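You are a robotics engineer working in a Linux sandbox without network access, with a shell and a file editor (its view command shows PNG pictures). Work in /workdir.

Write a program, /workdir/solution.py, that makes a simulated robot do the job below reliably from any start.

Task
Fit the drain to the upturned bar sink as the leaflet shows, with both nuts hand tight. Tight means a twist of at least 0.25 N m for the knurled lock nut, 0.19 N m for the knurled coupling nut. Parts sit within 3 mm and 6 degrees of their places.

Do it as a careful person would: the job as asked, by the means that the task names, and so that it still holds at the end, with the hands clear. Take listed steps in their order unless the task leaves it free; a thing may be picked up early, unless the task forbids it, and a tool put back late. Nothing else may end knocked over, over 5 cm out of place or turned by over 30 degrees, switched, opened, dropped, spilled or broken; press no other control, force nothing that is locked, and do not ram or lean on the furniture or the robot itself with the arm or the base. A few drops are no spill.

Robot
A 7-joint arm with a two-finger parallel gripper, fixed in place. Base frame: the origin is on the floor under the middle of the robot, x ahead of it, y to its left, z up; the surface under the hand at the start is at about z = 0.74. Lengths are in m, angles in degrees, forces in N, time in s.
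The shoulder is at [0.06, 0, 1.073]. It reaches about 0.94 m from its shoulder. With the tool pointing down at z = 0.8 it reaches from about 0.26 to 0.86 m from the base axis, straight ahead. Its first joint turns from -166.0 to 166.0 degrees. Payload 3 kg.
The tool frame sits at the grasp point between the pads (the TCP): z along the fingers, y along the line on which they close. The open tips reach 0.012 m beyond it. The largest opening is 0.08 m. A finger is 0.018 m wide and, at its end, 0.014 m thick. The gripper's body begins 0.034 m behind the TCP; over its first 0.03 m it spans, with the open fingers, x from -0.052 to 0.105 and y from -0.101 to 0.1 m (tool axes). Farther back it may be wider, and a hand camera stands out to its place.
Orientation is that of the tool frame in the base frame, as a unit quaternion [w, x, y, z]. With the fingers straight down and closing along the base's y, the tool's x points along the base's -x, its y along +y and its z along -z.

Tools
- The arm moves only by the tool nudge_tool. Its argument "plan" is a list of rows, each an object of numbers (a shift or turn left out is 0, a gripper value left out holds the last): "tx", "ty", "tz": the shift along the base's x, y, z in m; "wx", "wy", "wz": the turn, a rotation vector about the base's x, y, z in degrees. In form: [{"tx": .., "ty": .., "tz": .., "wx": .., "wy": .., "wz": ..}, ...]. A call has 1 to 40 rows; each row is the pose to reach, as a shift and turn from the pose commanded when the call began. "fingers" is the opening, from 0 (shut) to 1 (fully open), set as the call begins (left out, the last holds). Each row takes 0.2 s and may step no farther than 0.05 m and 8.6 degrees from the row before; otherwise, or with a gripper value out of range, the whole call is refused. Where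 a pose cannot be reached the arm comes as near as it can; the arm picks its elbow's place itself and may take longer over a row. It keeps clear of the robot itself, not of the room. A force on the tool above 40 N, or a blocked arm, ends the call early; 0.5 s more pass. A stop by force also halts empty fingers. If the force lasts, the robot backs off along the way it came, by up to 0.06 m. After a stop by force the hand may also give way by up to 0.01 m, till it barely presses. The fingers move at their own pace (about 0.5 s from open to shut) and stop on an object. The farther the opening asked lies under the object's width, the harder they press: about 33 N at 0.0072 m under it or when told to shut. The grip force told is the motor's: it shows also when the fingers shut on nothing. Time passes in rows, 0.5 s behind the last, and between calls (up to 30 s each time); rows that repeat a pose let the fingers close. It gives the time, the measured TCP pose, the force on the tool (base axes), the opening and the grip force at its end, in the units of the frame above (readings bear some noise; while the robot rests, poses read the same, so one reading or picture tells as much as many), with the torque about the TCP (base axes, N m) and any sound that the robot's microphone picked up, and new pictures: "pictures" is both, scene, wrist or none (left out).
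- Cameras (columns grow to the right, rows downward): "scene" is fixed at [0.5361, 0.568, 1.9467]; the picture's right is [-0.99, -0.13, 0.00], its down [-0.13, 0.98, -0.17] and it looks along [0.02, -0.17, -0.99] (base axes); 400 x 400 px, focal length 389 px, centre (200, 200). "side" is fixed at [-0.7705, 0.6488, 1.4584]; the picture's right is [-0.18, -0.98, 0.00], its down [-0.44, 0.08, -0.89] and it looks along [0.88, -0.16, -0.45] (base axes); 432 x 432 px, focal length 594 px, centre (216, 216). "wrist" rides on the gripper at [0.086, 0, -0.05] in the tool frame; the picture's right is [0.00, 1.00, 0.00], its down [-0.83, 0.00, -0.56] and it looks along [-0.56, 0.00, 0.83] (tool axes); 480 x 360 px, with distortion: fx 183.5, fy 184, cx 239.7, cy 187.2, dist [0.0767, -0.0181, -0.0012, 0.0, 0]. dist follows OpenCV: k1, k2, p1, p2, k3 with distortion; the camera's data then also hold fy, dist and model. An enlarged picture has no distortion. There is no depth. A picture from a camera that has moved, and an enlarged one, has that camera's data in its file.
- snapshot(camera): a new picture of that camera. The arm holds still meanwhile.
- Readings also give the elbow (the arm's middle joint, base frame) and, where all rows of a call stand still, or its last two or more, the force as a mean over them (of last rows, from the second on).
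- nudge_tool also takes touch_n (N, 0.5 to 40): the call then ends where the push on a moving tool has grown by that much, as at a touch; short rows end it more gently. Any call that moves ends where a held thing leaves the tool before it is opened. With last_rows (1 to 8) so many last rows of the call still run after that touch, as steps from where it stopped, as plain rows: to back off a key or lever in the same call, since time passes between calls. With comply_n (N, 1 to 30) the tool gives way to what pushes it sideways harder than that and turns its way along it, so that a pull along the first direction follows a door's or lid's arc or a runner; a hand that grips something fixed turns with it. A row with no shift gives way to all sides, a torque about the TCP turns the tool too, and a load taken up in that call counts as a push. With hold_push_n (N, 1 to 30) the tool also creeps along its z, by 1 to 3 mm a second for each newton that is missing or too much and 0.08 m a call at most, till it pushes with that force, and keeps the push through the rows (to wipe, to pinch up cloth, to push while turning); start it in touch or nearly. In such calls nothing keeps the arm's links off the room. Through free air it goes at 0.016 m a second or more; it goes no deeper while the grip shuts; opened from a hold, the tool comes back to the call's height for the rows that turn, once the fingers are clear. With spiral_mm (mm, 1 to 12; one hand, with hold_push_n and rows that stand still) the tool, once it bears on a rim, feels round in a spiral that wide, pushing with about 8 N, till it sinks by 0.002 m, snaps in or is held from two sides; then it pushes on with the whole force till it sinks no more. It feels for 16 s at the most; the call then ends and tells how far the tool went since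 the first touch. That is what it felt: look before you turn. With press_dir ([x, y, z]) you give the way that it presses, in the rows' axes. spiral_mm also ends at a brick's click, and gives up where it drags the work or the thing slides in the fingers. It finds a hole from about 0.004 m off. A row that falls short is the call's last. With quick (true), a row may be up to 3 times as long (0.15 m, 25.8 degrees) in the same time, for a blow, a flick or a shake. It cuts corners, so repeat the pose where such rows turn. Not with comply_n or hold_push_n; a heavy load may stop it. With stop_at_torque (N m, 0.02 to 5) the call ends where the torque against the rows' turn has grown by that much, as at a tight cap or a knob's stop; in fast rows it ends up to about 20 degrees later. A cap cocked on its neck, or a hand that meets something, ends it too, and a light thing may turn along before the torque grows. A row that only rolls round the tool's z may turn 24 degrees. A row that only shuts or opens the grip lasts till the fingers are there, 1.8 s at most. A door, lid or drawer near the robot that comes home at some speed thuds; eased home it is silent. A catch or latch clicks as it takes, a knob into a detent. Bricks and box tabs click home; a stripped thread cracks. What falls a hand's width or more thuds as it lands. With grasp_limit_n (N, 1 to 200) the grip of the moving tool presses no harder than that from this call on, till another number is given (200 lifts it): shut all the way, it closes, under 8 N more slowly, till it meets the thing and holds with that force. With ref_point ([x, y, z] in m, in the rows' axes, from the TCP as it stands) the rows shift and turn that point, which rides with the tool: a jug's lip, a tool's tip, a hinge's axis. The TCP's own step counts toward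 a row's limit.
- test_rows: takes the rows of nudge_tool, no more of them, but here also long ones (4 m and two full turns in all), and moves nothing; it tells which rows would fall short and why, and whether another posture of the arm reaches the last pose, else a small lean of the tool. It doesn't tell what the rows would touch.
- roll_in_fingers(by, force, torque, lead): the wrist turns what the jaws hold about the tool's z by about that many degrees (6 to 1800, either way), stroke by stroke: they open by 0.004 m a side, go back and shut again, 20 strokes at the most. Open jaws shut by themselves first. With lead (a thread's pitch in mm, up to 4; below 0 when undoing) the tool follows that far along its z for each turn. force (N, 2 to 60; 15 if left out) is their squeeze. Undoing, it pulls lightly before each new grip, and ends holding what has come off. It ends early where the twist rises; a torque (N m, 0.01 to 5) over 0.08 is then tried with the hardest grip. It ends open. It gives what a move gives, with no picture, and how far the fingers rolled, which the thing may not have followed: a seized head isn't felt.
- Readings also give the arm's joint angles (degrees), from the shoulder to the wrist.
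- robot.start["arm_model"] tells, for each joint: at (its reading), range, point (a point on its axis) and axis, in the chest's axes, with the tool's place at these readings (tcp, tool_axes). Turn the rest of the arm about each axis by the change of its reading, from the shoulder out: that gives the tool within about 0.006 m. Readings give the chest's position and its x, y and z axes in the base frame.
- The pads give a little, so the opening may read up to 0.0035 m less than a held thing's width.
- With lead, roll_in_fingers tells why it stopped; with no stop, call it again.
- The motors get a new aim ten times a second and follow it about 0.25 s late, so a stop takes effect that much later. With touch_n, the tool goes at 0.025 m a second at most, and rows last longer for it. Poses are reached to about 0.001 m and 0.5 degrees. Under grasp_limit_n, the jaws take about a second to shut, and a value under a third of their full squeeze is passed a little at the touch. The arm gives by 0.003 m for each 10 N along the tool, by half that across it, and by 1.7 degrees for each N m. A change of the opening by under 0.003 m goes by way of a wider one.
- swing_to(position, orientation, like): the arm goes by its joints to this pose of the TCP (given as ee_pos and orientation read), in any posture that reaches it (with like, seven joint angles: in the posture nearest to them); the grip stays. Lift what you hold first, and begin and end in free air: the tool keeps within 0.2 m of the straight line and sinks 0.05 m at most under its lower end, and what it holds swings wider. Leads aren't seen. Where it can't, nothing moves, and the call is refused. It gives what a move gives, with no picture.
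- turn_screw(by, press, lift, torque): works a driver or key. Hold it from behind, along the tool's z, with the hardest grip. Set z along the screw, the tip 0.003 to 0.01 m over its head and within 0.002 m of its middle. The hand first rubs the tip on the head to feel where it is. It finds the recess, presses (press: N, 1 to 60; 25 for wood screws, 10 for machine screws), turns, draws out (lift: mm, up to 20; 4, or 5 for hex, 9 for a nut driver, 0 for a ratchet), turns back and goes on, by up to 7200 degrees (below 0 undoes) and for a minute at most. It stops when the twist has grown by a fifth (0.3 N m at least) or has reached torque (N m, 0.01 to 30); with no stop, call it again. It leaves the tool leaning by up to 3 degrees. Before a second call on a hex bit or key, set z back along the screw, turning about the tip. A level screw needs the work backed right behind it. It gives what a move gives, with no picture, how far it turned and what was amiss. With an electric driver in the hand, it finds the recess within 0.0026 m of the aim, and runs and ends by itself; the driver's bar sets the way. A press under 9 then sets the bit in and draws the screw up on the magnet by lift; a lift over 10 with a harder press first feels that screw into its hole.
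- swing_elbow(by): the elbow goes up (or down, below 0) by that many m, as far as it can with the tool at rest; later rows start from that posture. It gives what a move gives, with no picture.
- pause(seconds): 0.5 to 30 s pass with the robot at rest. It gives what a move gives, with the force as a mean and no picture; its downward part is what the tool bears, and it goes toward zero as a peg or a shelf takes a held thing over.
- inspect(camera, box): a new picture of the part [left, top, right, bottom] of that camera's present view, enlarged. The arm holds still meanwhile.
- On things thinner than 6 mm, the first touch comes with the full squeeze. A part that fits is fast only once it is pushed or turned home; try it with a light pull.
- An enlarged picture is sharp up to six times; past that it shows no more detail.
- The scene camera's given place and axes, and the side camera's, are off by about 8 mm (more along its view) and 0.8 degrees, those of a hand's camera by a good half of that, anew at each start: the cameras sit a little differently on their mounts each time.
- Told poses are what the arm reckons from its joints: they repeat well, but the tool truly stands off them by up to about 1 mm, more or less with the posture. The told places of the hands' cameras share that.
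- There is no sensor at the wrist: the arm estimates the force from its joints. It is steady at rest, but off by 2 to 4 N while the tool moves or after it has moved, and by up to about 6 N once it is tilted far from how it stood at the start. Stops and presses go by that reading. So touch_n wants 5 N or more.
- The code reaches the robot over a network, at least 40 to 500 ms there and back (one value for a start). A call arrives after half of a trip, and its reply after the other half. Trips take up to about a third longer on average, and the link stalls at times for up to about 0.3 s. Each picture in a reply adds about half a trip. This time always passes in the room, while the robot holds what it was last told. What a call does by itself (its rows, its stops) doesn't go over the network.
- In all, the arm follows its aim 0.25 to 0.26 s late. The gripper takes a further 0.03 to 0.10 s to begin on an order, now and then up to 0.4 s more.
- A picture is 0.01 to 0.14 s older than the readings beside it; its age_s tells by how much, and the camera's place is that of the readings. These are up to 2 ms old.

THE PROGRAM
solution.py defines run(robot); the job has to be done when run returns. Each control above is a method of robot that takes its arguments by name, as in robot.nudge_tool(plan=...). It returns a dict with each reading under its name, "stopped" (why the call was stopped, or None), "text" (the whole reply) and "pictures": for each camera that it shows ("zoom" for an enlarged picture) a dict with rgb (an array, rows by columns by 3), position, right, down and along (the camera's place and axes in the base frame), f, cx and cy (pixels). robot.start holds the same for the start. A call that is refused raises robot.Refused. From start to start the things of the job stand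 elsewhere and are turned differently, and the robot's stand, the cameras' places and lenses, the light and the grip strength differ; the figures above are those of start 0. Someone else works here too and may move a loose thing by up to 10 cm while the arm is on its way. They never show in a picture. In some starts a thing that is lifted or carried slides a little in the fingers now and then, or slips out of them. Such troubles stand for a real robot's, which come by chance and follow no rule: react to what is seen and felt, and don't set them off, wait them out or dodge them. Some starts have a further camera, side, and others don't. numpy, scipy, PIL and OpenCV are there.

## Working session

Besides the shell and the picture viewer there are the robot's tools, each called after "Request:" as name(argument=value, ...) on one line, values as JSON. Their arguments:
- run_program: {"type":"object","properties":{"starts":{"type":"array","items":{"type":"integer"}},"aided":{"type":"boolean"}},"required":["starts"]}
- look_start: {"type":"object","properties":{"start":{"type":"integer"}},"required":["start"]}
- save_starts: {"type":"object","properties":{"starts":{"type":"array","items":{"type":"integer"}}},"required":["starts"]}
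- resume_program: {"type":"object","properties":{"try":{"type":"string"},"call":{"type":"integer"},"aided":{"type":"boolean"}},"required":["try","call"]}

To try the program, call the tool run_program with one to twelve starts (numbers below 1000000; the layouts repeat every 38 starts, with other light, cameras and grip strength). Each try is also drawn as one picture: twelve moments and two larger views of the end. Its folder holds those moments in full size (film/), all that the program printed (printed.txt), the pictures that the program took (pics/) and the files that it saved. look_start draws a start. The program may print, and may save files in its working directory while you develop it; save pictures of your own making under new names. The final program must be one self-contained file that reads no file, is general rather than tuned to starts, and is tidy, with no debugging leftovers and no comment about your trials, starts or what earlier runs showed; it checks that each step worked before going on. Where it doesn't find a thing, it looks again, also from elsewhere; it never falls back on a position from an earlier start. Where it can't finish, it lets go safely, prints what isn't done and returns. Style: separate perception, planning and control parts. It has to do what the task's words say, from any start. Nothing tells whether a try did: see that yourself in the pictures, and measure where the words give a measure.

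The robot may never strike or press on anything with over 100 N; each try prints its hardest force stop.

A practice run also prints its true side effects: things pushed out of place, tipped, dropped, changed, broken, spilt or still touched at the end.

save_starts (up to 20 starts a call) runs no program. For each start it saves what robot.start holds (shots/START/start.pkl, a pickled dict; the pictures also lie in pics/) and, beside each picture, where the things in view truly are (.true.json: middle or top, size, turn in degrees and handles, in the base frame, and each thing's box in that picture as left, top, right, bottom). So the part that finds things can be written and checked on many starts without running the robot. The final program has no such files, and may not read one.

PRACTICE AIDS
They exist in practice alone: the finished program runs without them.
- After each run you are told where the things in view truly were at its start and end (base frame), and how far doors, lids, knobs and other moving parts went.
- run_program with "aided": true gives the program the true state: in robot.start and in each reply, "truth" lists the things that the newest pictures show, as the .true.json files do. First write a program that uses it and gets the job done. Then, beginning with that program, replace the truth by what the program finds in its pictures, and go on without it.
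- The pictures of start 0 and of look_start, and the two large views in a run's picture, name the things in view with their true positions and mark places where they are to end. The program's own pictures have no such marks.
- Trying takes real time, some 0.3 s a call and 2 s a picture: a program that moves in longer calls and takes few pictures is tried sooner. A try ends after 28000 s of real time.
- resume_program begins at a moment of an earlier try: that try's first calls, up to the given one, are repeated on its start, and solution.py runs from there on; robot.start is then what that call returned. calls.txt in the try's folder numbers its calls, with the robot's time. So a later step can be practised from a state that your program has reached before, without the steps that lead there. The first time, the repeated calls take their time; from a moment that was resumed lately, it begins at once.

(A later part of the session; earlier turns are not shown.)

```bash
cd /workdir && cat src/b_percept.py
```

```text
# ======================================================================================
# Perception
# ======================================================================================

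LEAST_SCORE = 0.28


class View:
    """One picture with its camera, and the edges in it.

    mount: how the camera truly stands off its told place, in its own axes.
    screens: (shape, pose) pairs of things that may stand in the way.
    """

    def __init__(self, picture, mount=None, screens=()):
        self.rgb = np.ascontiguousarray(picture["rgb"])
        u, _, vt = np.linalg.svd(np.array([picture["right"], picture["down"], picture["along"]], float).T)
        self.told = Pose(np.array(picture["position"], float), u @ vt)
        self.camera = self.told if mount is None else self.told @ mount
        self.focal = np.array([picture["f"], picture.get("fy", picture["f"])], float)
        self.centre = np.array([picture["cx"], picture["cy"]], float) - 0.5
        self.dist = np.array(picture.get("dist", np.zeros(5)), float)
        self.size = np.array(self.rgb.shape[1::-1])
        self.screens = list(screens)
        self.tone = cv2.GaussianBlur(np.sqrt(self.rgb.astype(np.float32) + 12) * 20, (0, 0), 0.8)
        self._edges, self._fields = None, {}

    def seen_from(self, camera, screens):
        """The same lens at another place, to tell what it would show."""
        view = copy.copy(self)
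        view.camera, view.screens = camera, list(screens)
        return view

    def project(self, points, camera=None):
        q = (camera or self.camera).to_local(points)
        xy = q[..., :2] / np.maximum(q[..., 2:], 1e-3)
        if self.dist.any():
            k1, k2, p1, p2, _ = self.dist
            x, y = xy[..., 0], xy[..., 1]
            r2 = np.minimum(x * x + y * y, 3.5)
            gain = 1 + k1 * r2 + k2 * r2 * r2
            xy = np.stack([x * gain + 2 * p1 * x * y + p2 * (r2 + 2 * x * x),
                           y * gain + 2 * p2 * x * y + p1 * (r2 + 2 * y * y)], axis=-1)
        return xy * self.focal + self.centre

    def scale(self, point):
        """Pixels to the metre at that point."""
        return self.focal[0] / max(self.camera.to_local(point)[2], 0.02)

    def shows(self, points, margin=3):
        """Which points are in the picture with nothing known before them."""
        xy = self.project(points)
        seen = ((xy > margin) & (xy < self.size - 1 - margin)).all(axis=-1)
        for shape, pose in self.screens:
            seen &= ~shape.hides(pose.to_local(points), pose.to_local(self.camera.p))
        return seen

    def edges(self):
        if self._edges is None:
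            self._edges = find_edges(self.tone)
        return self._edges

    def field(self, blur):
        if blur not in self._fields:
            self._fields[blur] = spread_edges(self.edges()[0], blur)
        return self._fields[blur]


def sample(image, xy):
    """The image's values at the pixels xy, an array of any shape."""
    points = np.asarray(xy, np.float32).reshape(-1, 2)
    padded = np.resize(points, (max(1, -(-len(points) // 1024)), 1024, 2))
    values = cv2.remap(image, padded, None, cv2.INTER_LINEAR, borderMode=cv2.BORDER_CONSTANT)
    return values.reshape((-1,) + image.shape[2:])[:len(points)].reshape(np.shape(xy)[:-1] + image.shape[2:])


def find_edges(tone):
    """Thin colour edges as (cos, sin) of twice their normal's angle, and the level of the grain."""
    gx = cv2.Sobel(tone, cv2.CV_32F, 1, 0, scale=1 / 8)
    gy = cv2.Sobel(tone, cv2.CV_32F, 0, 1, scale=1 / 8)
    double = np.dstack([(gx * gx - gy * gy).sum(axis=2), 2 * (gx * gy).sum(axis=2)])
    power = np.linalg.norm(double, axis=2)
    strength = np.sqrt(power)
    grain = max(float(np.percentile(strength[strength > 0], 40)), 0.6) if strength.any() else 1.0
    angle = np.arctan2(double[..., 1], double[..., 0]) / 2
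    across = np.dstack([np.cos(angle), np.sin(angle)])
    grid = np.dstack(np.meshgrid(*(np.arange(n, dtype=np.float32) for n in tone.shape[1::-1])))
    ridge = (strength >= sample(strength, grid + across)) & (strength > sample(strength, grid - across))
    weight = ridge * power / (power + (3.5 * grain) ** 2) * np.abs(across).max(axis=2).clip(0.75, 1)
    return (double / (power[..., None] + 1e-9) * weight[..., None]).astype(np.float32), grain


def spread_edges(edges, blur):
    """Edges blurred so that one clear line still reads about 1 along its middle."""
    field = cv2.GaussianBlur(edges, (0, 0), blur) * np.float32(blur * np.sqrt(2 * np.pi))
    return field / np.maximum(1, np.linalg.norm(field, axis=2, keepdims=True))


def visible_outline(view, shape, pose, step):
    """The edge points that the view should show (shape's frame), their pixels and their normals."""
    eye = pose.to_local(view.camera.p)
    points, tangents = shape.outline(eye, step)
    keep = view.shows(pose.to_world(points))
    keep[keep] = ~shape.hides(points[keep], eye)
    points, tangents = points[keep], tangents[keep]
    xy = view.project(pose.to_world(points))
    along = view.project(pose.to_world(points + 0.2 * MM * tangents)) - xy
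    keep = np.linalg.norm(along, axis=1) > 0.25 * 0.2 * MM * view.scale(pose.p)
    return points[keep], xy[keep], unit(along[keep]) @ np.array([[0, 1], [-1, 0]])


def agreement(views, shape, pose, shifts, tolerance, step=2.5 * MM):
    """How well the pictures' edges bear the shape out (0 to 1) at each shift from the pose."""
    total, count = np.zeros(len(shifts)), 0
    for view in views:
        points, _, normals = visible_outline(view, shape, pose, step)
        if len(points) == 0:
            continue
        wanted = np.c_[normals[:, 0] ** 2 - normals[:, 1] ** 2, 2 * normals[:, 0] * normals[:, 1]]
        field = view.field(max(0.8, round(tolerance * view.scale(pose.p) * 2) / 2))
        xy = view.project(pose.to_world(points)[None] + shifts[:, None])
        total += (sample(field, xy) * wanted).sum(axis=(1, 2))
        count += len(points)
    return total / max(count, 25)


def search(views, shape, poses, reach):
    """The best of the poses, each shifted by up to reach along the base's axes; the first is favoured."""
    step = max(0.8 * MM, max(reach) / 8, 0.8 / max(v.scale(poses[0].p) for v in views))
    best = (-1.0, poses[0])
    for pose in poses:
        shifts = lattice(reach, step)
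        scores = agreement(views, shape, pose, shifts, 0.5 * step, 4 * MM) * (1.08 if pose is poses[0] else 1)
        if scores.max() > best[0]:
            best = (float(scores.max()), pose.shifted(shifts[scores.argmax()]))
    pose = best[1]
    shifts = lattice(np.minimum(reach, 1.4 * step), step / 3)
    scores = agreement(views, shape, pose, shifts, 0.2 * step)
    return pose.shifted(shifts[scores.argmax()])


def match_edges(view, shape, pose, window, step=1.5 * MM):
    """Pairs the shape's outline with edges within window pixels: points, pixels found, normals."""
    points, xy, normals = visible_outline(view, shape, pose, step)
    offsets = np.arange(-window - 1.5, window + 1.6, 0.5)
    line = xy[:, None] + offsets[:, None] * normals[:, None]
    side = normals[:, None, ::-1] * [1, -1]
    profile = (sample(view.tone, line + side) + sample(view.tone, line) + sample(view.tone, line - side)) / 3
    slope = np.linalg.norm(profile[:, 2:] - profile[:, :-2], axis=2)
    before, here, after = slope[:, :-2], slope[:, 1:-1], slope[:, 2:]
    offsets = offsets[2:-2]
    peak = (here > before) & (here >= after) & (here > 2.5 * view.edges()[1])
    merit = peak * np.sqrt(here) * np.exp(-(offsets / window) ** 2)
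    rows, best = np.arange(len(points)), merit.argmax(axis=1)
    a, b, c = before[rows, best], here[rows, best], after[rows, best]
    keep = merit[rows, best] > 0
    found = xy + (offsets[best] + 0.25 * (a - c) / np.minimum(a - 2 * b + c, -1e-6))[:, None] * normals
    return points[keep], found[keep], normals[keep]


def edge_gaps(view, pose, match, camera=None):
    points, found, normals = match
    return ((view.project(pose.to_world(points), camera) - found) * normals).sum(axis=1)


def refine(views, shape, pose, give, windows=(3, 2, 1.5)):
    """Fits the pose to the edges. give: the play of its shift (mm) and turn (degrees) in its own axes."""
    give = np.array(give, float)

    def moved(x):
        return pose @ Pose(x[:3] * give[:3] * MM, turn(x[3:] * give[3:]))

    x = np.zeros(6)
    for window in windows:
        matches = [match_edges(view, shape, moved(x), window) for view in views]
        x = least_squares(lambda y: np.concatenate([edge_gaps(v, moved(y), m) for v, m in zip(views, matches)] + [y]),
                          x, loss="soft_l1", f_scale=0.5, max_nfev=15).x
    return moved(x)


def fit_score(views, shape, pose):
    return float(agreement(views, shape, pose, np.zeros((1, 3)), 0.3 * MM, 1.5 * MM)[0])


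def likeness(view, shape, pose):
    """How well the colour at that place suits the part (0 to 1)."""
    points = shape.skin()
    points = pose.to_world(points[~shape.hides(points, pose.to_local(view.camera.p))])
    points = points[view.shows(points)]
    if len(points) < 5:
        return 0.0
    red, green, blue = np.log(sample(view.rgb, view.project(points)) + 8.0).mean(axis=0)
    tint = np.array([red - green, green - blue, green - np.log(np.median(view.rgb[::4, ::4]) + 8)])
    unlike = np.linalg.norm((tint - shape.tint) / [0.09, 0.12, 0.25])
    return float(np.exp(-0.5 * max(0.0, unlike - 1.3) ** 2))


@dataclass
class Sighting:
    shape: object
    pose: Pose
    fit: float
    colour: float = 1.0

    @property
    def score(self):
        return self.fit * (0.3 + 0.7 * self.colour)


def leaning(pose, angles, directions=8):
    """The pose, and the same tipped by each of the angles in several directions."""
    return [pose] + [pose @ Pose(np.zeros(3), turn(angle * heading(360 * k / directions)))
                     for angle in angles for k in range(directions)]


def examine(view, part, poses, reach):
    """Fits a part to the picture, beginning from the best of the poses. From afar, its height and tilt stay."""
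    pose = search([view], part, poses, reach)
    give = (4, 4, 4, 8, 8, 0) if view.scale(pose.p) * MM > 2.2 else (4, 4, 0.3, 0.5, 0.5, 0)
    pose = refine([view], part, pose, give, (4, 2.5, 1.5))
    return Sighting(part, pose, fit_score([view], part, pose), likeness(view, part, pose))


def stances(part, fallen):
    """The turns in which a part may rest: as it is laid out, or also as it may land after a fall."""
    tips = [(0, 0)]
    if fallen and part not in THIN_RINGS:
        side = {TAILPIECE: (88.8,), WASHER: (66, 114)}.get(part, (90,))
        tips += [(180, 0)] + [(tip, yaw) for tip in side for yaw in range(0, 360, 10 if part is TAILPIECE else 20)]
    return [turn(tip * heading(yaw)) for tip, yaw in tips]


def spot_parts(view, parts, floor, tile, ground, fallen=()):
    """Finds parts near the floor, a list of points with tile between them, on the ground's height. Best first."""
    step = max(2 * MM, 1.6 / view.scale(floor.mean(axis=0)))
    shifts = lattice((0.6 * tile, 0.6 * tile, 0), step)
    sightings = []
    for part in parts:
        peaks = []
        for point in floor:
            for stance in stances(part, part in fallen):
                pose = Pose(point + part.depth(stance[:, 2]) * UP, stance)
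                scores = agreement([view], part, pose, shifts, 0.5 * step, 5 * MM)
                peaks.append((scores.max(), pose.shifted(shifts[scores.argmax()])))
        peaks = [(score * (0.3 + 0.7 * likeness(view, part, pose)), pose) for score, pose in peaks if score > 0.12]
        tried = []
        for score, pose in sorted(peaks, key=lambda peak: -peak[0]):
            if score > 0.1 and len(tried) < 3 + 3 * (part in fallen) and not any(alike(pose, p) for p in tried):
                tried.append(pose)
                sightings.append(examine(view, part, rests(view, part, pose, ground), (8 * MM, 8 * MM, 0)))
    return sort_out(sightings)


def rests(view, part, pose, ground):
    """How a part that shows at the pose may truly rest: on the ground there, tipped over an edge, or on rails."""
    sight = (view.camera.p - pose.p) / (view.camera.p - pose.p)[2]
    pose = pose.shifted((ground(pose.p) + part.depth(pose.axis) - pose.p[2]) * sight)
    poses = [pose] + [pose.shifted(RAILS_HEIGHT * sight)] * (part in THIN_RINGS)
    heights = ground(pose.to_world(part.frame(5 * MM)))
    if np.ptp(heights) > 5 * MM:
        poses += leaning(pose.shifted((heights.max() - ground(pose.p)) * sight), [15])
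    return poses


def alike(a, b):
    return np.linalg.norm(a.p - b.p) < 15 * MM and angle_between(a.axis, b.axis) < 30


def sort_out(sightings):
    """Keeps the best sighting of each part and at each place."""
    kept = []
    for new in sorted(sightings, key=lambda s: -s.score):
        taken = any(new.shape is old.shape or apart(new.pose.p, old.pose.p)
                    < 0.6 * (new.shape.radius + old.shape.radius) for old in kept)
        if new.score > LEAST_SCORE and not taken:
            kept.append(new)
    return kept


def spot_sink(view, places, tile):
    """Finds the sink by the pads on its bottom, near one of the places (of the spud's mouth)."""
    step = 7 * MM
    shifts = lattice((tile / 2, tile / 2, 0), step)
    peaks = []
    for place in places:
        for yaw in np.arange(0, 180, 7.5):
            pose = Pose(place, turn(yaw * UP))
            scores = agreement([view], SINK, pose, shifts, 0.5 * step, 7 * MM)
            peaks.append((scores.max(), pose.shifted(shifts[scores.argmax()])))
    sightings = []
    for _, pose in sorted(peaks, key=lambda peak: -peak[0])[:4]:
        for half in (0, 180):
            sightings.append(examine_sink(view, [pose.turned(turn((half + a) * UP), pose.p) for a in (-3, 0, 3)], 8 * MM))
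    return max(sightings, key=lambda s: s.score)


def examine_sink(view, poses, reach):
    pose = search([view], SINK, poses, (reach, reach, 0))
    pose = refine([view], SINK, pose, (3, 3, 1.5, 0, 0, 2))
    return Sighting(SINK, pose, fit_score([view], SINK, pose))


def calibrate(views, sink):
    """Fits the hand camera's mount and the sink's pose to pictures taken from several sides.

    Returns the mount, the sink's pose and the median misfit in pixels.
    """
    seen = []
    for view in views:
        pose = search([view], SINK, [sink.turned(turn(a * UP), sink.p) for a in (-2, 0, 2)], [14 * MM] * 3)
        seen.append(refine([view], SINK, pose, (5, 5, 5, 1.5, 1.5, 2), (5, 3, 2)))

    def unpack(x):
        return Pose(x[:3] * MM, turn(x[3:6])), Pose(sink.p + x[6:9] * MM, turn(x[9] * UP) @ sink.R)

    def gaps(x):
        mount, pose = unpack(x)
        return np.concatenate([edge_gaps(v, pose, m, v.told @ mount) for v, m in zip(views, matches)]
                              + [x[:3] / 10, x[3:6]])

    x = np.zeros(10)
    for window in (2, 3, 2):
        matches = [match_edges(view, SINK, pose, window) for view, pose in zip(views, seen)]
        x = least_squares(gaps, x, loss="soft_l1", f_scale=0.5).x
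        mount, pose = unpack(x)
        seen = [pose] * len(views)
        for view in views:
            view.camera = view.told @ mount
    return mount, pose, float(np.median(np.abs(gaps(x))))
```

```bash
cd /workdir && cat src/c_plan.py src/d_control.py
```

```text
# ======================================================================================
# Planning
# ======================================================================================

def hand_axes(yaw, lean=0.0):
    """The tool's axes with the hand camera facing yaw and the fingers leaning forward that way."""
    return turn(yaw * UP) @ turn([0, -lean, 0]) @ np.diag([-1.0, 1.0, -1.0])


class Kinematics:
    """The arm's joints, from the model that the robot gives of itself."""
    MARGIN = 4.0

    def __init__(self, start):
        model, chest = start["arm_model"], np.array(start["chest position"])
        self.at = np.array(model["at"], float)
        self.low, self.high = np.array(model["range"], float).T + [[self.MARGIN], [-self.MARGIN]]
        self.points = np.array(model["point"]) + chest
        self.axes = unit(model["axis"])
        self.tool = Pose(np.array(model["tcp"]) + chest, Rotation.from_matrix(np.array(model["tool_axes"]).T).as_matrix())
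        self.shoulder = self.points[1]

    def forward(self, joints):
        """The tool's pose, and a point on each joint's axis with that axis."""
        rotations = turn(self.axes * (joints - self.at)[:, None])
        link, points, axes = upright(np.zeros(3)), [], []
        for point, axis, rotation in zip(self.points, self.axes, rotations):
            points.append(link.to_world(point))
            axes.append(link.R @ axis)
            link = link @ Pose(point - rotation @ point, rotation)
        return link @ self.tool, np.array(points), np.array(axes)

    def solve(self, pose, like):
        """Joint angles near like that reach the pose with the elbow up, or None."""
        joints = np.array(like, float)
        low = np.maximum(self.low, [-360, -360, -360, 31, -360, -360, -360])
        for count in range(60):
            tool, points, axes = self.forward(joints)
            error = np.r_[pose.p - tool.p, 0.3 * np.radians(rotvec_of(pose.R @ tool.R.T))]
            if np.linalg.norm(error) < 0.3 * MM and count > 4:
                return joints
            jacobian = np.vstack([np.cross(axes, tool.p - points).T, 0.3 * axes.T])
            jacobian[:, (joints <= low) | (joints >= self.high)] *= 0.2
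            inverse = jacobian.T @ np.linalg.inv(jacobian @ jacobian.T + 2e-4 * np.eye(6))
            ease = np.zeros(7)
            ease[2] = -0.5 * np.radians(joints[2]) * (count < 12)
            step = np.degrees(inverse @ error + ease - inverse @ (jacobian @ ease))
            joints = np.clip(joints + step * min(1, 20 / (np.abs(step).max() + 1e-9)), low, self.high)
        return None

    def posture(self, pose):
        """The plain posture for a pose: elbow up, forearm toward the wrist. None if out of reach."""
        wrist = pose.p - 0.21 * pose.axis
        first = azimuth(wrist - self.shoulder)
        yaw = azimuth(np.cross(pose.R[:, 1], UP))
        last = wrap(first - yaw + 45) - 45
        return self.solve(pose, [first, 25, 0, 100, 0, 55, np.clip(last, self.low[6], self.high[6])])


class Scene:
    """What stands where. The bench's frame is the sink's first, with y away from the robot."""
    BOARD = np.array([[-440, -180], [440, 160]]) * MM
    TILE = 0.06

    def __init__(self, sink):
        self.sink = sink
        self.bench = sink if sink.R[:, 1] @ sink.p > 0 else sink.turned(turn(180 * UP), sink.p)
        self.board_z = sink.p[2] - SINK.HEIGHT
        self.loose = []
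        self.fitted = {}
        self.rails = []
        self.ruled_out = []

    def on_axis(self, part, foot):
        """The pose of a part on the spud's axis with its foot that high over the mouth."""
        return upright(self.sink.p + (foot + part.height / 2) * UP)

    def foot(self, part, pose):
        """How high over the spud's mouth the middle of the part's foot is."""
        return pose.p[2] - part.height / 2 - self.sink.p[2]

    def note_fitted(self, part, pose):
        self.fitted[part] = self.sink.inverse() @ pose

    def best(self, part):
        """The best sighting of a loose part, or None."""
        return max((s for s in self.loose if s.shape is part), key=lambda s: s.score, default=None)

    def note(self, sighting):
        """Takes a sighting in place of any other at its place."""
        part, place = sighting.shape, sighting.pose.p
        if any(shape is part and apart(p, place) < 0.02 for shape, p in self.ruled_out):
            return
        self.loose = [s for s in self.loose if apart(s.pose.p, place) > 0.6 * (s.shape.radius + part.radius)]
        self.loose.append(sighting)
        if part in THIN_RINGS and abs(place[2] - part.height / 2 - self.board_z - RAILS_HEIGHT) < 3.5 * MM:
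            self.rails = [pose for pose in self.rails if apart(pose.p, place) > 0.03]
            self.rails.append(Pose(flat(place) + self.board_z * UP, self.bench.R))

    def forget(self, part):
        self.loose = [s for s in self.loose if s.shape is not part]

    def things(self, but=()):
        everything = [(s.shape, s.pose) for s in self.loose] + [(RAILS, pose) for pose in self.rails]
        everything += [(part, self.sink @ pose) for part, pose in self.fitted.items()]
        return [(shape, pose) for shape, pose in everything if shape not in but]

    def screens(self, *but):
        """What may hide other things from a camera."""
        return [(SINK, self.sink)] + [(s, p) for s, p in self.things(but) if s is TAILPIECE or s in self.fitted]

    def ground(self, points):
        """The height of the surface under the points."""
        q = self.bench.to_local(points)[..., :2]
        on_board = ((q > self.BOARD[0]) & (q < self.BOARD[1])).all(axis=-1)
        out = np.abs(self.sink.to_local(points)[..., :2]).max(axis=-1)
        z = np.where(on_board, self.board_z, self.board_z - SINK.BOARD_THICKNESS)
        z = np.where(out < 141 * MM, self.board_z + 2 * MM, z)
        return np.where(out < 100 * MM, self.sink.p[2] - SINK.SPUD_HEIGHT, z)

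    def floor(self, middle, half, with_top):
        """Points spread over where a part may rest within half of the middle."""
        points = self.sink.to_world(lattice((0.7, 0.4, 0), self.TILE))
        out = np.abs(self.sink.to_local(points)[:, :2]).max(axis=1)
        points = points[(out > 0.15) | (with_top & (out < 0.15))]
        points = points[np.abs((points - middle) @ self.bench.R)[:, :2].max(axis=1) < half + self.TILE / 2]
        return np.c_[points[:, :2], self.ground(points)]

    def room(self, points, but=()):
        """The least distance of the points from all that stands up from the ground."""
        q, b = self.sink.to_local(points), self.bench.to_local(points)
        over_top, off_axis = q[:, 2] + SINK.SPUD_HEIGHT, np.hypot(q[:, 0], q[:, 1])
        corner = np.abs(q[:, :2]) - (0.079 - 0.11 * np.minimum(over_top, 0))[:, None]
        height = points[:, 2] - self.board_z
        bowl = np.where(over_top < -2 * MM, outside(*corner.T) - 0.025, np.inf)
        spud = np.minimum(outside(off_axis - 0.019, q[:, 2]), outside(off_axis - 0.023, q[:, 2] + 0.024))
        leaflet = outside(0.9 * (0.19 + 0.45 * height - b[:, 1]), -0.03 - b[:, 0], height - 0.3)
        tray = outside(b[:, 0] + 0.5, height - 0.07)
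        others = [shape.distance(pose.to_local(points)) for shape, pose in self.things(but)]
        return float(np.min([bowl, spud, leaflet, tray] + others))

    def headroom(self, points):
        return float((points[:, 2] - self.ground(points)).min())


BODY_POINTS = np.vstack([block.surface(7 * MM) for block in BODY_BLOCKS[:-1]] + [BODY_BLOCKS[-1].surface(15 * MM)])


def finger_points(gap):
    return np.vstack([block.surface(4 * MM) for block in finger_blocks(gap)])


@dataclass
class Grasp:
    pose: Pose
    opening: float
    hover: Pose


class Planner:
    """Chooses the hand's poses and the ways between them."""
    WRIST_REACH = 0.712
    SPINS = np.arange(-105, 196, 15)
    LEANS = (0, 8, -8, 15, -15, -22, -30, -38)

    def __init__(self, kinematics, scene):
        self.kinematics, self.scene = kinematics, scene
        self.shoulder = kinematics.shoulder

    def bearing(self, point):
        return azimuth(point - self.shoulder)

    def polar(self, pose):
        """A hand's pose as its radius, bearing, height, spin from that bearing, and tip."""
        level = pose.R @ hand_axes(0).T
        yaw = np.degrees(2 * np.arctan2(*Rotation.from_matrix(level).as_quat()[2:]))
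        bearing = self.bearing(pose.p)
        return np.r_[apart(pose.p, self.shoulder), bearing, pose.p[2], wrap(yaw - bearing - 45) + 45,
                     rotvec_of(turn(-yaw * UP) @ level)[:2]]

    def from_polar(self, polar):
        radius, bearing, z, spin, *tip = polar
        return Pose(flat(self.shoulder) + radius * heading(bearing) + z * UP,
                    turn((bearing + spin) * UP) @ turn([*tip, 0]) @ hand_axes(0))

    def spin(self, pose):
        return self.polar(pose)[3]

    def within_reach(self, pose):
        """The pose, drawn in toward the robot as far as the arm's reach asks."""
        for _ in range(4):
            flange = pose.p - 0.207 * pose.axis - self.shoulder
            wrist = flange - 0.088 * unit(flange - (flange @ pose.axis) * pose.axis)
            pose = pose.shifted(-max(0.0, np.linalg.norm(wrist) - self.WRIST_REACH) * heading(self.bearing(pose.p)))
        return pose

    def reaches(self, pose):
        """Whether the arm gets there with its links clear of the scene."""
        joints = self.kinematics.posture(pose)
        if joints is None:
            return False
        points = self.kinematics.forward(joints)[1]
        links = np.vstack([np.linspace(points[3], points[5], 8), points[6] - 0.107 * pose.axis])
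        return min(self.scene.room(links), self.scene.headroom(links)) > 0.07

    def clearance(self, poses, points, but=()):
        return min(min(self.scene.room(q, but), self.scene.headroom(q)) for q in (p.to_world(points) for p in poses))

    def between(self, start, goal):
        a, b = self.polar(start), self.polar(goal)
        change = np.abs(b - a)
        length = np.linalg.norm([change[0], np.radians(change[1]) * max(a[0], b[0]), change[2]])
        turned = np.linalg.norm([b[1] + b[3] - a[1] - a[3], *change[4:]])
        count = int(max(length / 0.03, turned / 7)) + 1
        return [self.from_polar(a + (b - a) * k / count) for k in range(1, count)] + [goal]

    def route(self, start, goal, points):
        """Poses from start to goal that keep the points (tool frame) clear: up, round and down."""
        least = min(self.clearance([start, goal], points), 4 * MM) - MM
        near = apart(start.p, goal.p) < 0.03 and np.linalg.norm(rotvec_of(goal.R @ start.R.T)) < 20
        if near and self.clearance(self.between(start, goal), points) > least:
            return self.between(start, goal)
        for z in np.arange(min(start.p[2], goal.p[2]), 1.3, 0.015):
            a, b = (self.within_reach(p.shifted((z - p.p[2]) * UP)) if z > p.p[2] else p for p in (start, goal))
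            across = [a] + [self.within_reach(pose) for pose in self.between(a, b)[:-1]] + [b]
            lowest = min(pose.to_world(points)[:, 2].min() for pose in across)
            if lowest > self.scene.board_z + TAILPIECE.height + 0.015 and self.clearance(across, points) > 0.018:
                up, down = self.between(start, a), self.between(b, goal)
                if self.clearance(up + down, points) > least:
                    return up + across[1:] + down
        raise Failure("there is no clear way")

    def lookout(self, start, frame, height, shows):
        """A pose that high over the points from which the hand camera shows them best."""
        target, options = frame.mean(axis=0), []
        points = np.vstack([BODY_POINTS, finger_points(FULL_GAP)])
        for spin in (0, 45, -45, 90, -90, 135, 180):
            yaw = self.bearing(target) + spin
            pose = Pose(target + height * UP + (0.066 - 0.4 * height) * heading(yaw), hand_axes(yaw))
            while self.clearance([self.within_reach(pose)], points) < 0.025:
                pose = pose.shifted(0.01 * UP)
            pose = self.within_reach(pose)
            cost = (5 * (1 - shows(pose, frame).mean()) + np.linalg.norm(pose.p - target) / height
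                    + abs(spin) / 400 + abs(spin - self.spin(start)) / 600)
            options.append((cost, pose))
        return self.first_reached(options, lambda pose: [pose], "no place to look from")

    def first_reached(self, options, poses_of, trouble):
        for _, option in sorted(options, key=lambda option: option[0]):
            if all(self.reaches(pose) for pose in poses_of(option)):
                return option
        raise Failure(trouble)

    def grasp(self, start, part, pose, shunned=()):
        """The best way to take the part from above. shunned: hand poses that were blocked."""
        handling, options = HANDLING[part], []
        axis = pose.axis * np.sign(pose.axis[2])
        axis = axis if angle_between(axis, UP) > 5 else UP
        offsets = np.array([-1, 1]) * (part.radius - handling.width / 2) if part is GASKET else [0.0]
        openings = handling.width + (np.array([6 * MM]) if part is GASKET else np.array([14 * MM, 7 * MM]))
        fingers = [finger_points(opening) for opening in openings]
        for spin in self.SPINS:
            for lean in self.LEANS:
                R = turn_onto(UP, axis) @ hand_axes(self.bearing(pose.p) + spin, lean)
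                drop = TIP * np.cos(np.radians(lean)) + 9.5 * MM * abs(np.sin(np.radians(lean)))
                for offset in offsets:
                    hand = Pose(pose.p + (handling.toe + drop - part.height / 2) * axis + offset * R[:, 1], R)
                    body_room = self.clearance([hand], BODY_POINTS)
                    if body_room < 4 * MM:
                        continue
                    hover = hand.shifted((part.height - handling.toe + 0.022) * axis)
                    for opening, points in zip(openings, fingers):
                        room = self.scene.room(hand.to_world(points), (part, RAILS) if part is GASKET else (part,))
                        cost = (abs(lean) / 10 + abs(spin - 30) / 150 + abs(spin - self.spin(start)) / 300
                                + (openings[0] - opening) / 0.01 + 3 * max(0, 1 - room / 0.007)
                                + 4 * max(0, 1 - body_room / 0.022)
                                + 4 * sum(abs(R[:, 1] @ other.R[:, 1]) > 0.9 for other in shunned))
                        if room > 0.5 * MM:
                            options.append((cost, Grasp(hand, opening, hover)))
        return self.first_reached(options, lambda grasp: [grasp.pose, grasp.hover], f"no way to take the {part.name}")

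    def presenting(self, part, held, axes, target):
        """The hand's pose, with about those axes, that has the held part upright at the target."""
        axes = turn_onto(axes @ held.axis * np.sign((axes @ held.axis)[2]), UP) @ axes
        return Pose(target - axes @ held.p, axes)

    def lowest_foot(self, part, held, axes, gap):
        """How far down the axis the hand can take the part's foot."""
        handling, fingers = HANDLING[part], finger_points(gap)
        for foot in np.arange(handling.seat - 1.5 * MM, handling.entry + 0.015, MM):
            hand = self.presenting(part, held, axes, self.scene.on_axis(part, foot).p)
            if self.clearance([hand], fingers) > 0.5 * MM and self.clearance([hand], BODY_POINTS) > 3 * MM:
                return foot
        return np.inf

    def placing(self, start, part, held, gap):
        """The hand's axes for setting the held part on the spud."""
        handling, options = HANDLING[part], []
        level = self.presenting(part, held, start.R, self.scene.sink.p)
        for spin in self.SPINS:
            axes = turn((spin - self.spin(level)) * UP) @ level.R
            foot = self.lowest_foot(part, held, axes, gap)
            if np.isfinite(foot):
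                poses = [self.presenting(part, held, axes, self.scene.on_axis(part, z).p)
                         for z in (foot, handling.entry + 0.045)]
                options.append((foot / 0.003 + abs(spin - 20) / 100 + abs(spin - self.spin(start)) / 150, poses))
        return self.first_reached(options, list, f"no way to set the {part.name} on")[0].R

    def beside(self, nut, angle, back=3 * MM):
        """The hand lying nearly level to grip a nut from the side, swung round it by the angle."""
        yaw = self.bearing(nut) + angle
        return Pose(nut - back * heading(yaw) + 3 * MM * UP, hand_axes(yaw + 180, -79))


# ======================================================================================
# Control
# ======================================================================================

class Arm:
    """Moves the hand and keeps the last readings."""
    ROW_TIME = 0.2
    MOST_ROWS = 36

    def __init__(self, robot):
        self.robot = robot
        self.kinematics = Kinematics(robot.start)
        self.read(robot.start)
        self.aim = self.pose

    def read(self, reply):
        w, x, y, z = reply["orientation"]
        self.pose = Pose(np.array(reply["ee_pos"], float), Rotation.from_quat([x, y, z, w]).as_matrix())
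        self.joints = np.array(reply["joint angles"], float)
        self.gap, self.twist = reply["finger_gap"], reply["moment"][2]
        self.stopped, self.text = reply["stopped"], reply.get("text", "")

    def call(self, tool, **arguments):
        try:
            self.read(getattr(self.robot, tool)(**arguments))
        except self.robot.Refused as refusal:
            raise Failure(f"the robot refused: {refusal}") from None
        if "left the tool" in self.text:
            self.aim = self.pose
            raise Slip("it slipped out of the fingers")

    def nudge(self, poses, **options):
        """Runs one row to each pose. Returns whether the last was reached."""
        names = ("tx", "ty", "tz", "wx", "wy", "wz")
        rows = [np.r_[pose.p - self.aim.p, rotvec_of(pose.R @ self.aim.R.T)] for pose in poses]
        self.call("nudge_tool", plan=[dict(zip(names, map(float, row))) for row in rows], **options)
        reached = not self.stopped and "out of reach" not in self.text
        self.aim = poses[-1] if reached else self.pose
        return reached

    def follow(self, waypoints, speed=0.2, spin=40.0, rest=0, **options):
        """Goes through the poses in straight lines. Returns whether nothing stopped it."""
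        path, last = [], self.aim
        for goal in waypoints:
            shift, rotvec = goal.p - last.p, rotvec_of(goal.R @ last.R.T)
            count = int(np.ceil(max(np.linalg.norm(shift) / speed, np.linalg.norm(rotvec) / spin, 1e-6) / self.ROW_TIME))
            path += [Pose(last.p + shift * k / count, turn(rotvec * k / count) @ last.R) for k in range(1, count + 1)]
            last = goal
        while path:
            rows = []
            while path and len(rows) < self.MOST_ROWS and np.linalg.norm(rotvec_of(path[0].R @ self.aim.R.T)) < 150:
                rows.append(path.pop(0))
            if not self.nudge(rows + rows[-1:] * (0 if path else rest), **options):
                return False
        return True

    def shift(self, by, speed=0.05, rest=0, **options):
        return self.follow([self.aim.shifted(by)], speed, rest=rest, **options)

    def resync(self, share=1.0):
        """In free air: takes the measured pose for the commanded one."""
        self.aim = Pose(self.aim.p + share * (self.pose.p - self.aim.p),
                        turn(share * rotvec_of(self.pose.R @ self.aim.R.T)) @ self.aim.R)

    def settle(self, pose, within=0.3 * MM):
        """Goes exactly to a pose close by. The arm ignores tiny steps, so each try comes in from above."""
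        for _ in range(3):
            self.follow([pose.shifted(2 * MM * UP), pose], 0.05, rest=1)
            miss = apart(self.pose.p, pose.p)
            self.resync(0.6)
            if miss < within:
                break

    def raise_elbow(self):
        """In free air: brings back an elbow that has wandered sideways."""
        if abs(self.joints[2]) > 22:
            self.call("swing_elbow", by=0.2)
            self.resync()

    def hold_still(self, rows=3, **options):
        return self.nudge([self.aim] * rows, **options)

    def mean_twist(self, count):
        """The torque about the upright, as the mean of that many readings at rest."""
        readings = []
        for _ in range(count):
            self.hold_still(1)
            readings.append(self.twist)
        return float(np.mean(readings))

    def open(self, gap=FULL_GAP):
        self.hold_still(3, fingers=float(np.clip(gap / FULL_GAP, 0, 1)))

    def grip(self, force):
        self.hold_still(8, fingers=0.0, grasp_limit_n=float(force))


class Eye:
    """The cameras."""

    def __init__(self, robot, arm):
        self.robot, self.arm = robot, arm
        self.lens = View(self.picture("wrist"))
        self.told_on_tool = arm.pose.inverse() @ self.lens.told
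        self.mount = upright(np.zeros(3))

    def picture(self, camera):
        return self.robot.snapshot(camera=camera)["pictures"][camera]

    def hand_screens(self, hand):
        return [(block, hand) for block in finger_blocks(self.arm.gap) + [PALM]]

    def preview(self, hand, screens=()):
        """The hand camera as it would stand with the hand at that pose."""
        return self.lens.seen_from(hand @ self.told_on_tool @ self.mount, self.hand_screens(hand) + list(screens))

    def overviews(self):
        """Whole pictures of the fixed camera and of the hand's."""
        return View(self.picture("scene")), View(self.picture("wrist"), self.mount, self.hand_screens(self.arm.pose))

    def close_up(self, points, screens=()):
        """An enlarged picture of the hand camera round the points."""
        xy = self.preview(self.arm.pose).project(np.array(points)).clip(0, self.lens.size)
        middle, half = (xy.max(axis=0) + xy.min(axis=0)) / 2, (xy.max(axis=0) - xy.min(axis=0)) / 2
        half = self.lens.size / 2 * np.clip((half / (self.lens.size / 2)).max(), 1 / 6, 1)
        middle = np.clip(middle, half, self.lens.size - half)
        box = [int(v) for v in np.r_[middle - half, middle + half]]
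        picture = self.robot.inspect(camera="wrist", box=box)["pictures"]["zoom"]
        return View(picture, self.mount, self.hand_screens(self.arm.pose) + list(screens))
```

```bash
cd /workdir && cat src/e_job.py
```

```text
# ======================================================================================
# The job
# ======================================================================================

class Fitter:
    """Takes the steps of the leaflet, and checks each before the next."""
    TRIES = 8

    def __init__(self, robot):
        self.arm = Arm(robot)
        self.eye = Eye(robot, self.arm)
        self.scene = self.planner = None
        self.part = self.held = self.taken_at = None
        self.fallen = set()
        self.last_seen = {}
        self.blocked = []

    # ---- getting about ----

    def go(self, goal):
        points = [BODY_POINTS, finger_points(self.arm.gap)]
        if self.held is not None:
            points.append(self.held.to_world(self.part.frame()))
        route = self.planner.route(self.arm.aim, goal, np.vstack(points))
        if not self.arm.follow(route, 0.2 if self.held is None else 0.16, rest=2):
            raise Failure("the arm was stopped on its way")

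    def look_over(self, frame, height):
        """Takes the hand to where its camera has the points in view, and returns that view."""
        screens = self.scene.screens()
        self.go(self.planner.lookout(self.arm.aim, frame, height,
                                     lambda hand, points: self.eye.preview(hand, screens).shows(points)))
        self.arm.raise_elbow()
        if self.held is None and self.arm.gap < FULL_GAP - 2 * MM:
            self.arm.open()
        return self.eye.close_up(frame, screens)

    # ---- the sink ----

    def glimpse_sink(self):
        """The best sighting of the sink in whole pictures from where the hand is."""
        places = lattice((0.9, 0.9, 0), 0.12) + (TABLE_Z + SINK.BOARD_THICKNESS + SINK.HEIGHT) * UP
        places = places[np.abs(np.hypot(places[:, 0], places[:, 1]) - 0.6) < 0.32]
        return max((spot_sink(view, places[view.shows(places, 10)], 0.12) for view in self.eye.overviews()),
                   key=lambda sighting: sighting.score)

    def find_sink(self):
        """Looks for the sink from high up, from one place after another. Returns its pose."""
        planner = self.planner or Planner(self.arm.kinematics, None)
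        first = planner.bearing(self.arm.pose.p)
        for swing in (None, 0, -35, 35, -70, 70):
            if swing is not None:
                self.fly(planner, planner.from_polar([0.45, np.clip(first + swing, -120, 120), 1.15, 0, 0, 0]))
            glimpse = self.glimpse_sink()
            if glimpse.score < 0.35:
                continue
            guess = glimpse.pose
            self.fly(planner, planner.within_reach(Pose(guess.p + 0.2 * UP, hand_axes(planner.bearing(guess.p)))))
            seen = spot_sink(self.eye.close_up(guess.to_world(SINK.frame(0.12))), [guess.p], 0.08)
            if seen.score > 0.4:
                return seen.pose
        raise Failure("the sink is not to be seen")

    def fly(self, planner, goal):
        """Goes to a pose that lies above everything on the table."""
        start = planner.within_reach(self.arm.aim.shifted(max(0.0, 1.08 - self.arm.aim.p[2]) * UP))
        if not self.arm.follow([start] + planner.between(start, goal), rest=2):
            raise Failure("the arm was stopped on its way")
        self.arm.raise_elbow()

    def measure_sink(self):
        """Finds the sink and learns from it how the hand camera sits on its mount."""
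        for _ in range(3):
            guess = self.find_sink()
            self.scene = Scene(guess)
            self.planner = Planner(self.arm.kinematics, self.scene)
            views = []
            for spin, lean, ahead, up in ((0, 0, 0.04, 0.1), (0, 28, -0.03, 0.08), (80, 0, 0, 0.05),
                                          (80, -20, 0.06, 0.08), (-70, 0, 0, 0.05), (0, 0, 0, 0.05)):
                yaw = self.planner.bearing(guess.p) + spin
                self.go(self.planner.within_reach(Pose(guess.p + up * UP + ahead * heading(yaw), hand_axes(yaw, lean))))
                views.append(self.eye.close_up(guess.to_world(SINK.frame(0.065))))
            mount, sink, misfit = calibrate(views, guess)
            if misfit < 0.8 and min(fit_score([view], SINK, sink) for view in views) > 0.25:
                self.eye.mount = mount
                self.scene = self.planner.scene = Scene(sink)
                return
        raise Failure("the sink could not be measured")

    def check_sink(self):
        """Measures the sink anew from close by. If it has gone, finds it again and returns False."""
        screens = self.scene.screens()[1:] + ([(self.part, self.arm.pose @ self.held)] if self.held is not None else [])
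        sink = self.scene.sink
        view = self.eye.close_up(sink.to_world(SINK.frame(0.06)), screens)
        seen = examine_sink(view, [sink.turned(turn(a * UP), sink.p) for a in (-4, -2, 0, 2, 4)], 6 * MM)
        self.scene.sink = seen.pose if seen.score > 0.25 else self.find_sink()
        return seen.score > 0.25

    # ---- finding parts ----

    def scan(self, middle, half, height):
        """Looks over a square of the bench and notes the parts in it."""
        middle = flat(middle) + self.scene.ground(middle) * UP
        view = self.look_over(middle + lattice((half, half, 0), half / 2) @ self.scene.bench.R.T, height)
        floor = self.scene.floor(middle, half, bool(self.fallen))
        floor = floor[view.shows(floor, -20)]
        self.scene.loose = [s for s in self.scene.loose if apart(s.pose.p, middle) > half
                            or not view.shows(s.pose.to_world(s.shape.frame())).any()]
        wanted = [part for part in PARTS if part not in self.scene.fitted] + [HOLDER]
        for sighting in reversed(spot_parts(view, wanted, floor, Scene.TILE, self.scene.ground, self.fallen) if len(floor) else []):
            self.scene.note(sighting)

    def survey(self, part):
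        """Looks the bench over, piece by piece, till the part shows."""
        places = [(-0.3, 0), (0.3, 0)]
        if part in self.fallen:
            places += [(0, 0), (0, -0.2), (-0.25, 0.22), (0.1, 0.2), (-0.5, -0.1)]
        middles = [self.scene.bench.to_world([u, v, 0]) for u, v in places]
        for middle in sorted(middles, key=lambda middle: apart(middle, self.last_seen.get(part, self.arm.pose.p))):
            self.scan(middle, 0.2, 0.3)
            if self.scene.best(part) and self.scene.best(part).score > 0.45:
                return

    def locate(self, part):
        """Makes sure where the part lies and what lies round it."""
        for look in range(4):
            if self.scene.best(part) is None or look > 1:
                self.survey(part)
            if self.scene.best(part) is None:
                self.fallen.add(part)
                continue
            place = self.last_seen[part] = self.scene.best(part).pose.p
            self.scan(place, 0.13, 0.16)
            if self.scene.best(part) and apart(self.scene.best(part).pose.p, place) < 0.06:
                return
        raise Failure("it is not to be seen")

    def look_at(self, part, poses, reach):
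        frame = np.vstack([pose.to_world(part.frame(4 * MM + max(reach))) for pose in poses])
        return examine(self.eye.close_up(frame, self.scene.screens(part)), part, poses, reach)

    # ---- taking parts ----

    def approach(self, part):
        """Brings the open fingers over the part and measures it from there. Returns the grasp."""
        seen = self.scene.best(part)
        grasp = self.planner.grasp(self.arm.aim, part, seen.pose, self.blocked)
        for _ in range(4):
            self.go(grasp.hover)
            level = Pose(seen.pose.p, turn_onto(seen.pose.axis, UP * np.sign(seen.pose.axis[2])) @ seen.pose.R)
            seen = self.look_at(part, [seen.pose] + leaning(level, [15]), (9 * MM, 9 * MM, 6 * MM))
            if seen.score < 0.33:
                self.scene.loose.remove(self.scene.best(part))
                raise Failure("it is not where it seemed to be")
            self.scene.forget(part)
            self.scene.note(seen)
            grasp = self.planner.grasp(self.arm.aim, part, seen.pose, self.blocked)
            if (np.linalg.norm(grasp.hover.p - self.arm.aim.p) < 5 * MM
                    and np.linalg.norm(rotvec_of(grasp.hover.R @ self.arm.aim.R.T)) < 8):
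                break
        self.go(grasp.hover)
        return grasp

    def pick(self, part):
        handling = HANDLING[part]
        grasp = self.approach(part)
        pose = self.scene.best(part).pose
        self.arm.open(grasp.opening)
        self.arm.follow([grasp.pose], 0.012 if part in THIN_RINGS else 0.025, rest=1, touch_n=6)
        if self.arm.pose.p[2] - grasp.pose.p[2] > 2.5 * MM - min(handling.toe, 0):
            self.blocked.append(grasp.pose)
            raise Failure("the fingers met something on the way down")
        self.arm.grip(handling.force)
        if not 0.6 * handling.width < self.arm.gap < grasp.opening - MM:
            self.arm.open(grasp.opening)
            raise Failure("the fingers did not close on it")
        self.scene.forget(part)
        self.held, self.taken_at = self.arm.pose.inverse() @ pose, self.arm.pose
        if not self.arm.follow([grasp.hover], 0.025, touch_n=15):
            raise Failure("it does not come up")

    def check_hold(self):
        """Measures how the part sits in the fingers."""
        hand, part = self.arm.pose, self.part
        if self.arm.gap < 0.5 * HANDLING[part].width:
            raise Slip("it is no longer in the fingers")
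        pose = hand @ self.held
        for swings, reach in (((0, -8, 8), 4 * MM), (range(-40, 41, 10), 12 * MM)):
            seen = self.look_at(part, [pose.turned(turn(a * hand.R[:, 1]), pose.p) for a in swings], [reach] * 3)
            if seen.fit > 0.42:
                break
        if seen.fit < 0.25:
            raise Failure("it cannot be made out in the fingers")
        self.held = hand.inverse() @ seen.pose

    def let_go(self):
        """Sets a held part back where it was taken, and lifts the hand clear."""
        if self.held is not None:
            try:
                self.go(self.taken_at.shifted(0.025 * UP))
                self.arm.shift(-0.027 * UP, 0.02, touch_n=6)
            except Slip:
                self.fallen.add(self.part)
            self.held = None
        self.arm.open(self.arm.gap + 6 * MM)
        self.arm.shift(0.04 * UP, touch_n=20)

    # ---- setting parts on the spud ----

    def aim_point(self, part, foot):
        """Where the part's middle has to be, with its foot that high, to pass what it goes over."""
        point = self.scene.on_axis(part, foot).p
        if part is COUPLING_NUT:
            point[:2] = (self.scene.sink @ self.scene.fitted[TAILPIECE]).to_world(TAILPIECE.height / 2 * UP)[:2]
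        return point

    def align(self, part):
        """Brings the held part upright over the spud, by sight of both."""
        foot = HANDLING[part].entry + (0.045 if part is COUPLING_NUT else 0.011)
        for _ in range(5):
            axes = self.planner.placing(self.arm.aim, part, self.held, self.arm.gap)
            self.go(self.planner.presenting(part, self.held, axes, self.aim_point(part, foot)))
            self.check_hold()
            if not self.check_sink():
                continue
            if part is COUPLING_NUT:
                self.check_tailpiece()
            goal = self.planner.presenting(part, self.held, self.arm.pose.R, self.aim_point(part, foot))
            if apart(goal.p, self.arm.pose.p) < 2 * MM and np.linalg.norm(rotvec_of(goal.R @ self.arm.pose.R.T)) < 3:
                return goal
        raise Failure("it could not be lined up with the spud")

    def check_tailpiece(self):
        pose = self.scene.sink @ self.scene.fitted[TAILPIECE]
        screens = self.scene.screens(TAILPIECE) + ([(self.part, self.arm.pose @ self.held)] if self.held is not None else [])
        seen = examine(self.eye.close_up(pose.to_world(TAILPIECE.frame(6 * MM)), screens), TAILPIECE, [pose], [2 * MM] * 3)
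        if seen.fit < 0.25:
            raise Failure("the tailpiece is not to be seen on the spud")
        self.scene.note_fitted(TAILPIECE, seen.pose)

    def lower(self, part, over):
        """Lowers the part from the pose over the spud. Returns whether it went on."""
        handling = HANDLING[part]
        start = over.shifted((handling.entry + 6 * MM - self.scene.foot(part, over @ self.held)) * UP)
        lowest = self.planner.lowest_foot(part, self.held, over.R, self.arm.gap)
        if lowest > handling.entry + 5 * MM:
            start = over
        self.arm.settle(start, 0.2 * MM)
        self.arm.shift((lowest - self.scene.foot(part, self.arm.aim @ self.held)) * UP, 0.012, rest=1, touch_n=6)
        foot = self.scene.foot(part, self.arm.pose @ self.held)
        if foot < max(lowest, handling.seat) + 3 * MM or (part in WIDE_RINGS and foot < -0.015):
            return True
        self.arm.shift(0.015 * UP)
        return False

    def place(self, part):
        for attempt in range(6):
            offset = 0.6 * MM * heading(90 * attempt) * (attempt > 1)
            if self.lower(part, self.align(part).shifted(offset)):
                break
        else:
            raise Failure("it does not go on")
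        self.arm.open(self.arm.gap + 0.01)
        self.held = None
        self.arm.shift(0.015 * UP, 0.03)

    def look_at_seat(self, part, seat):
        """Looks at the part on the spud, where its foot is to be at the seat."""
        top = max(HANDLING[part].entry, seat + part.height, 0.0)
        axes = hand_axes(self.planner.bearing(self.scene.sink.p) + np.clip(self.planner.spin(self.arm.aim), -60, 120))
        self.go(Pose(self.scene.sink.p + (top + 0.035) * UP, axes))
        self.arm.raise_elbow()
        if self.arm.gap < FULL_GAP - 2 * MM:
            self.arm.open()
        if not self.check_sink():
            raise Failure("the sink has been moved")
        seen = self.look_at(part, [self.scene.on_axis(part, seat)], (1.5 * MM, 1.5 * MM, 2.5 * MM))
        if seen.score < 0.45 or not self.sits(part, seen.pose, seat):
            tips = [3, 6] if part is TAILPIECE else [7, 14, 22]
            other = self.look_at(part, leaning(self.scene.on_axis(part, seat + 0.014), tips), (4 * MM, 4 * MM, 0.016))
            seen = max(seen, other, key=lambda sighting: sighting.score)
        if seen.score < LEAST_SCORE:
            self.fallen.add(part)
            raise Failure("it is not to be seen on the spud")
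        return seen

    def sits(self, part, pose, seat):
        return (abs(self.scene.foot(part, pose) - seat) < 2.2 * MM and apart(pose.p, self.scene.sink.p) < 2.5 * MM
                and min(angle_between(pose.axis, UP), angle_between(pose.axis, -UP)) < 4.5)

    def press_down(self, part, pose):
        """Pushes a ring that hangs on the thread down with the fingertips, one on its high side."""
        bearing = self.planner.bearing(self.scene.sink.p)
        spin = wrap(2 * (azimuth(pose.axis) + 90 - bearing - 20)) / 2 + 20
        self.go(Pose(self.scene.sink.p + 0.02 * UP, hand_axes(bearing + spin)))
        self.arm.open(0.05)
        self.arm.settle(self.arm.aim)
        depth = max(HANDLING[part].seat + part.height + TIP - MM, -0.031)
        self.arm.shift((self.scene.sink.p[2] + depth - self.arm.aim.p[2]) * UP, 0.02, rest=1, touch_n=10)

    def seat(self, part):
        """Makes sure that the part sits in its place."""
        seat = HANDLING[part].seat
        for _ in range(4):
            seen = self.look_at_seat(part, seat)
            if self.sits(part, seen.pose, seat):
                self.scene.note_fitted(part, seen.pose)
                return
            if part not in WIDE_RINGS:
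                break
            self.press_down(part, seen.pose)
        self.scene.note(seen)
        raise Failure("it does not sit in its place")

    def fit(self, part):
        self.part, self.blocked = part, []
        for _ in range(self.TRIES):
            try:
                self.locate(part)
                self.pick(part)
                self.place(part)
                self.seat(part)
                self.fallen.discard(part)
                return
            except Slip as trouble:
                print(f"The {part.name}: {trouble}.")
                self.held, self.last_seen[part] = None, self.arm.pose.p
                self.fallen.add(part)
            except Failure as trouble:
                print(f"The {part.name}: {trouble}.")
            self.let_go()
        raise Failure(f"the {part.name} could not be fitted")

    # ---- tightening ----

    def grip_nut(self, force):
        self.arm.grip(force)
        if abs(self.arm.gap - HANDLING[self.part].width) > 6 * MM:
            self.arm.open(HANDLING[self.part].width + 0.012)
            raise Failure("the fingers did not close on the nut")

    def try_twist(self, hand_at):
        """Three short, firm strokes over one flute of the knurl. Returns the most twist that the nut held.

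        The arm's reading has a bias, so the twist is what the reading drops by as the fingers let go.
        """
        twists = []
        for angle in (10, 20, 30):
            self.grip_nut(33)
            self.arm.follow([hand_at(angle - 5), hand_at(angle)], spin=10)
            held = self.arm.mean_twist(5)
            self.arm.open(HANDLING[self.part].width + 0.012)
            twists.append(held - self.arm.mean_twist(2))
        return max(twists)

    def is_tight(self, twists):
        """Whether the nut has twice held more than the twist asked for."""
        return sum(twist > (1.2 if len(twists) < 5 else 1.0) * TIGHT_TWIST[self.part] for twist in twists) >= 2

    def tighten_lock_nut(self):
        part, twists, at_stop = LOCK_NUT, [], False
        nut = self.scene.sink @ self.scene.fitted[part]
        for _ in range(14):
            grip = Pose(flat(self.scene.sink.p) + (nut.p[2] + 7.5 * MM) * UP, hand_axes(self.planner.bearing(nut.p) + 60))
            self.go(grip.shifted(0.03 * UP))
            self.arm.open(0.07)
            self.arm.settle(grip, 0.5 * MM)
            if at_stop:
                twists.append(self.try_twist(lambda angle: grip.turned(turn(-angle * UP), grip.p)))
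            else:
                self.arm.call("roll_in_fingers", by=600, force=15, torque=0.4, lead=PITCH / MM)
                self.arm.resync()
                at_stop = "twist" in self.arm.text
            nut = self.look_at_seat(part, max(self.scene.foot(part, nut) - 3 * MM, TIGHT_SEAT[part])).pose
            self.scene.note_fitted(part, nut)
            at_stop = at_stop and self.sits(part, nut, TIGHT_SEAT[part]) and max(twists[-1:], default=1) > 0.12
            if at_stop and self.is_tight(twists):
                return max(twists)
        raise Failure("the lock nut does not get tight")

    def tighten_coupling_nut(self):
        """The tailpiece is in the way from above, so the hand works the nut from the side like a ratchet."""
        part, planner, twists = COUPLING_NUT, self.planner, []
        first, angle = -25, -60
        nut = (self.scene.sink @ self.scene.fitted[part]).p

        def hand_at(turned):
            return planner.beside(nut - PITCH * turned / 360 * UP, first - turned)

        def swing_back():
            self.arm.follow([planner.beside(nut, a) for a in np.linspace(angle, first, 10)], rest=2)

        self.go(planner.beside(nut, angle, 0.07))
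        self.arm.open(0.06)
        if not self.arm.follow([planner.beside(nut, angle)], 0.025, touch_n=10):
            raise Failure("the fingers met something beside the nut")
        for count in range(32):
            swing_back()
            seen = self.look_at(part, [upright(nut)], (5 * MM, 5 * MM, 2.5 * MM))
            if seen.fit < 0.25:
                raise Failure("the nut is not to be seen between the fingers")
            nut = nut + (seen.pose.p - nut) * (1.0 if apart(seen.pose.p, nut) > 2 * MM else 0.6 * UP)
            self.arm.settle(hand_at(0), 0.6 * MM)
            self.grip_nut(15)
            self.arm.follow([hand_at(a) for a in range(5, 71, 5)], spin=30)
            self.arm.open(0.06)
            nut, angle = nut - PITCH * 70 / 360 * UP, first - 70
            if count > 18 or self.scene.foot(part, upright(nut)) < TIGHT_SEAT[part] + 0.5 * MM:
                swing_back()
                twists.append(self.try_twist(hand_at))
                angle = first - 30
                if self.is_tight(twists):
                    self.arm.follow([planner.beside(nut, angle, 0.07)], 0.05)
                    self.scene.note_fitted(part, seen.pose)
                    return max(twists)
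        raise Failure("the coupling nut does not get tight")

    def work(self):
        self.measure_sink()
        for part in PARTS:
            self.fit(part)
            print(f"The {part.name} is in its place.")
            if part in TIGHT_TWIST:
                twist = self.tighten_lock_nut() if part is LOCK_NUT else self.tighten_coupling_nut()
                print(f"The {part.name} is tight: it held {twist:.2f} N m.")
        self.look_at_seat(COUPLING_NUT, TIGHT_SEAT[COUPLING_NUT])
        self.arm.shift(0.03 * UP)


def run(robot):
    fitter = Fitter(robot)
    try:
        fitter.work()
    except Failure as trouble:
        print(f"Not finished: {trouble}.")
        fitter.let_go()
```

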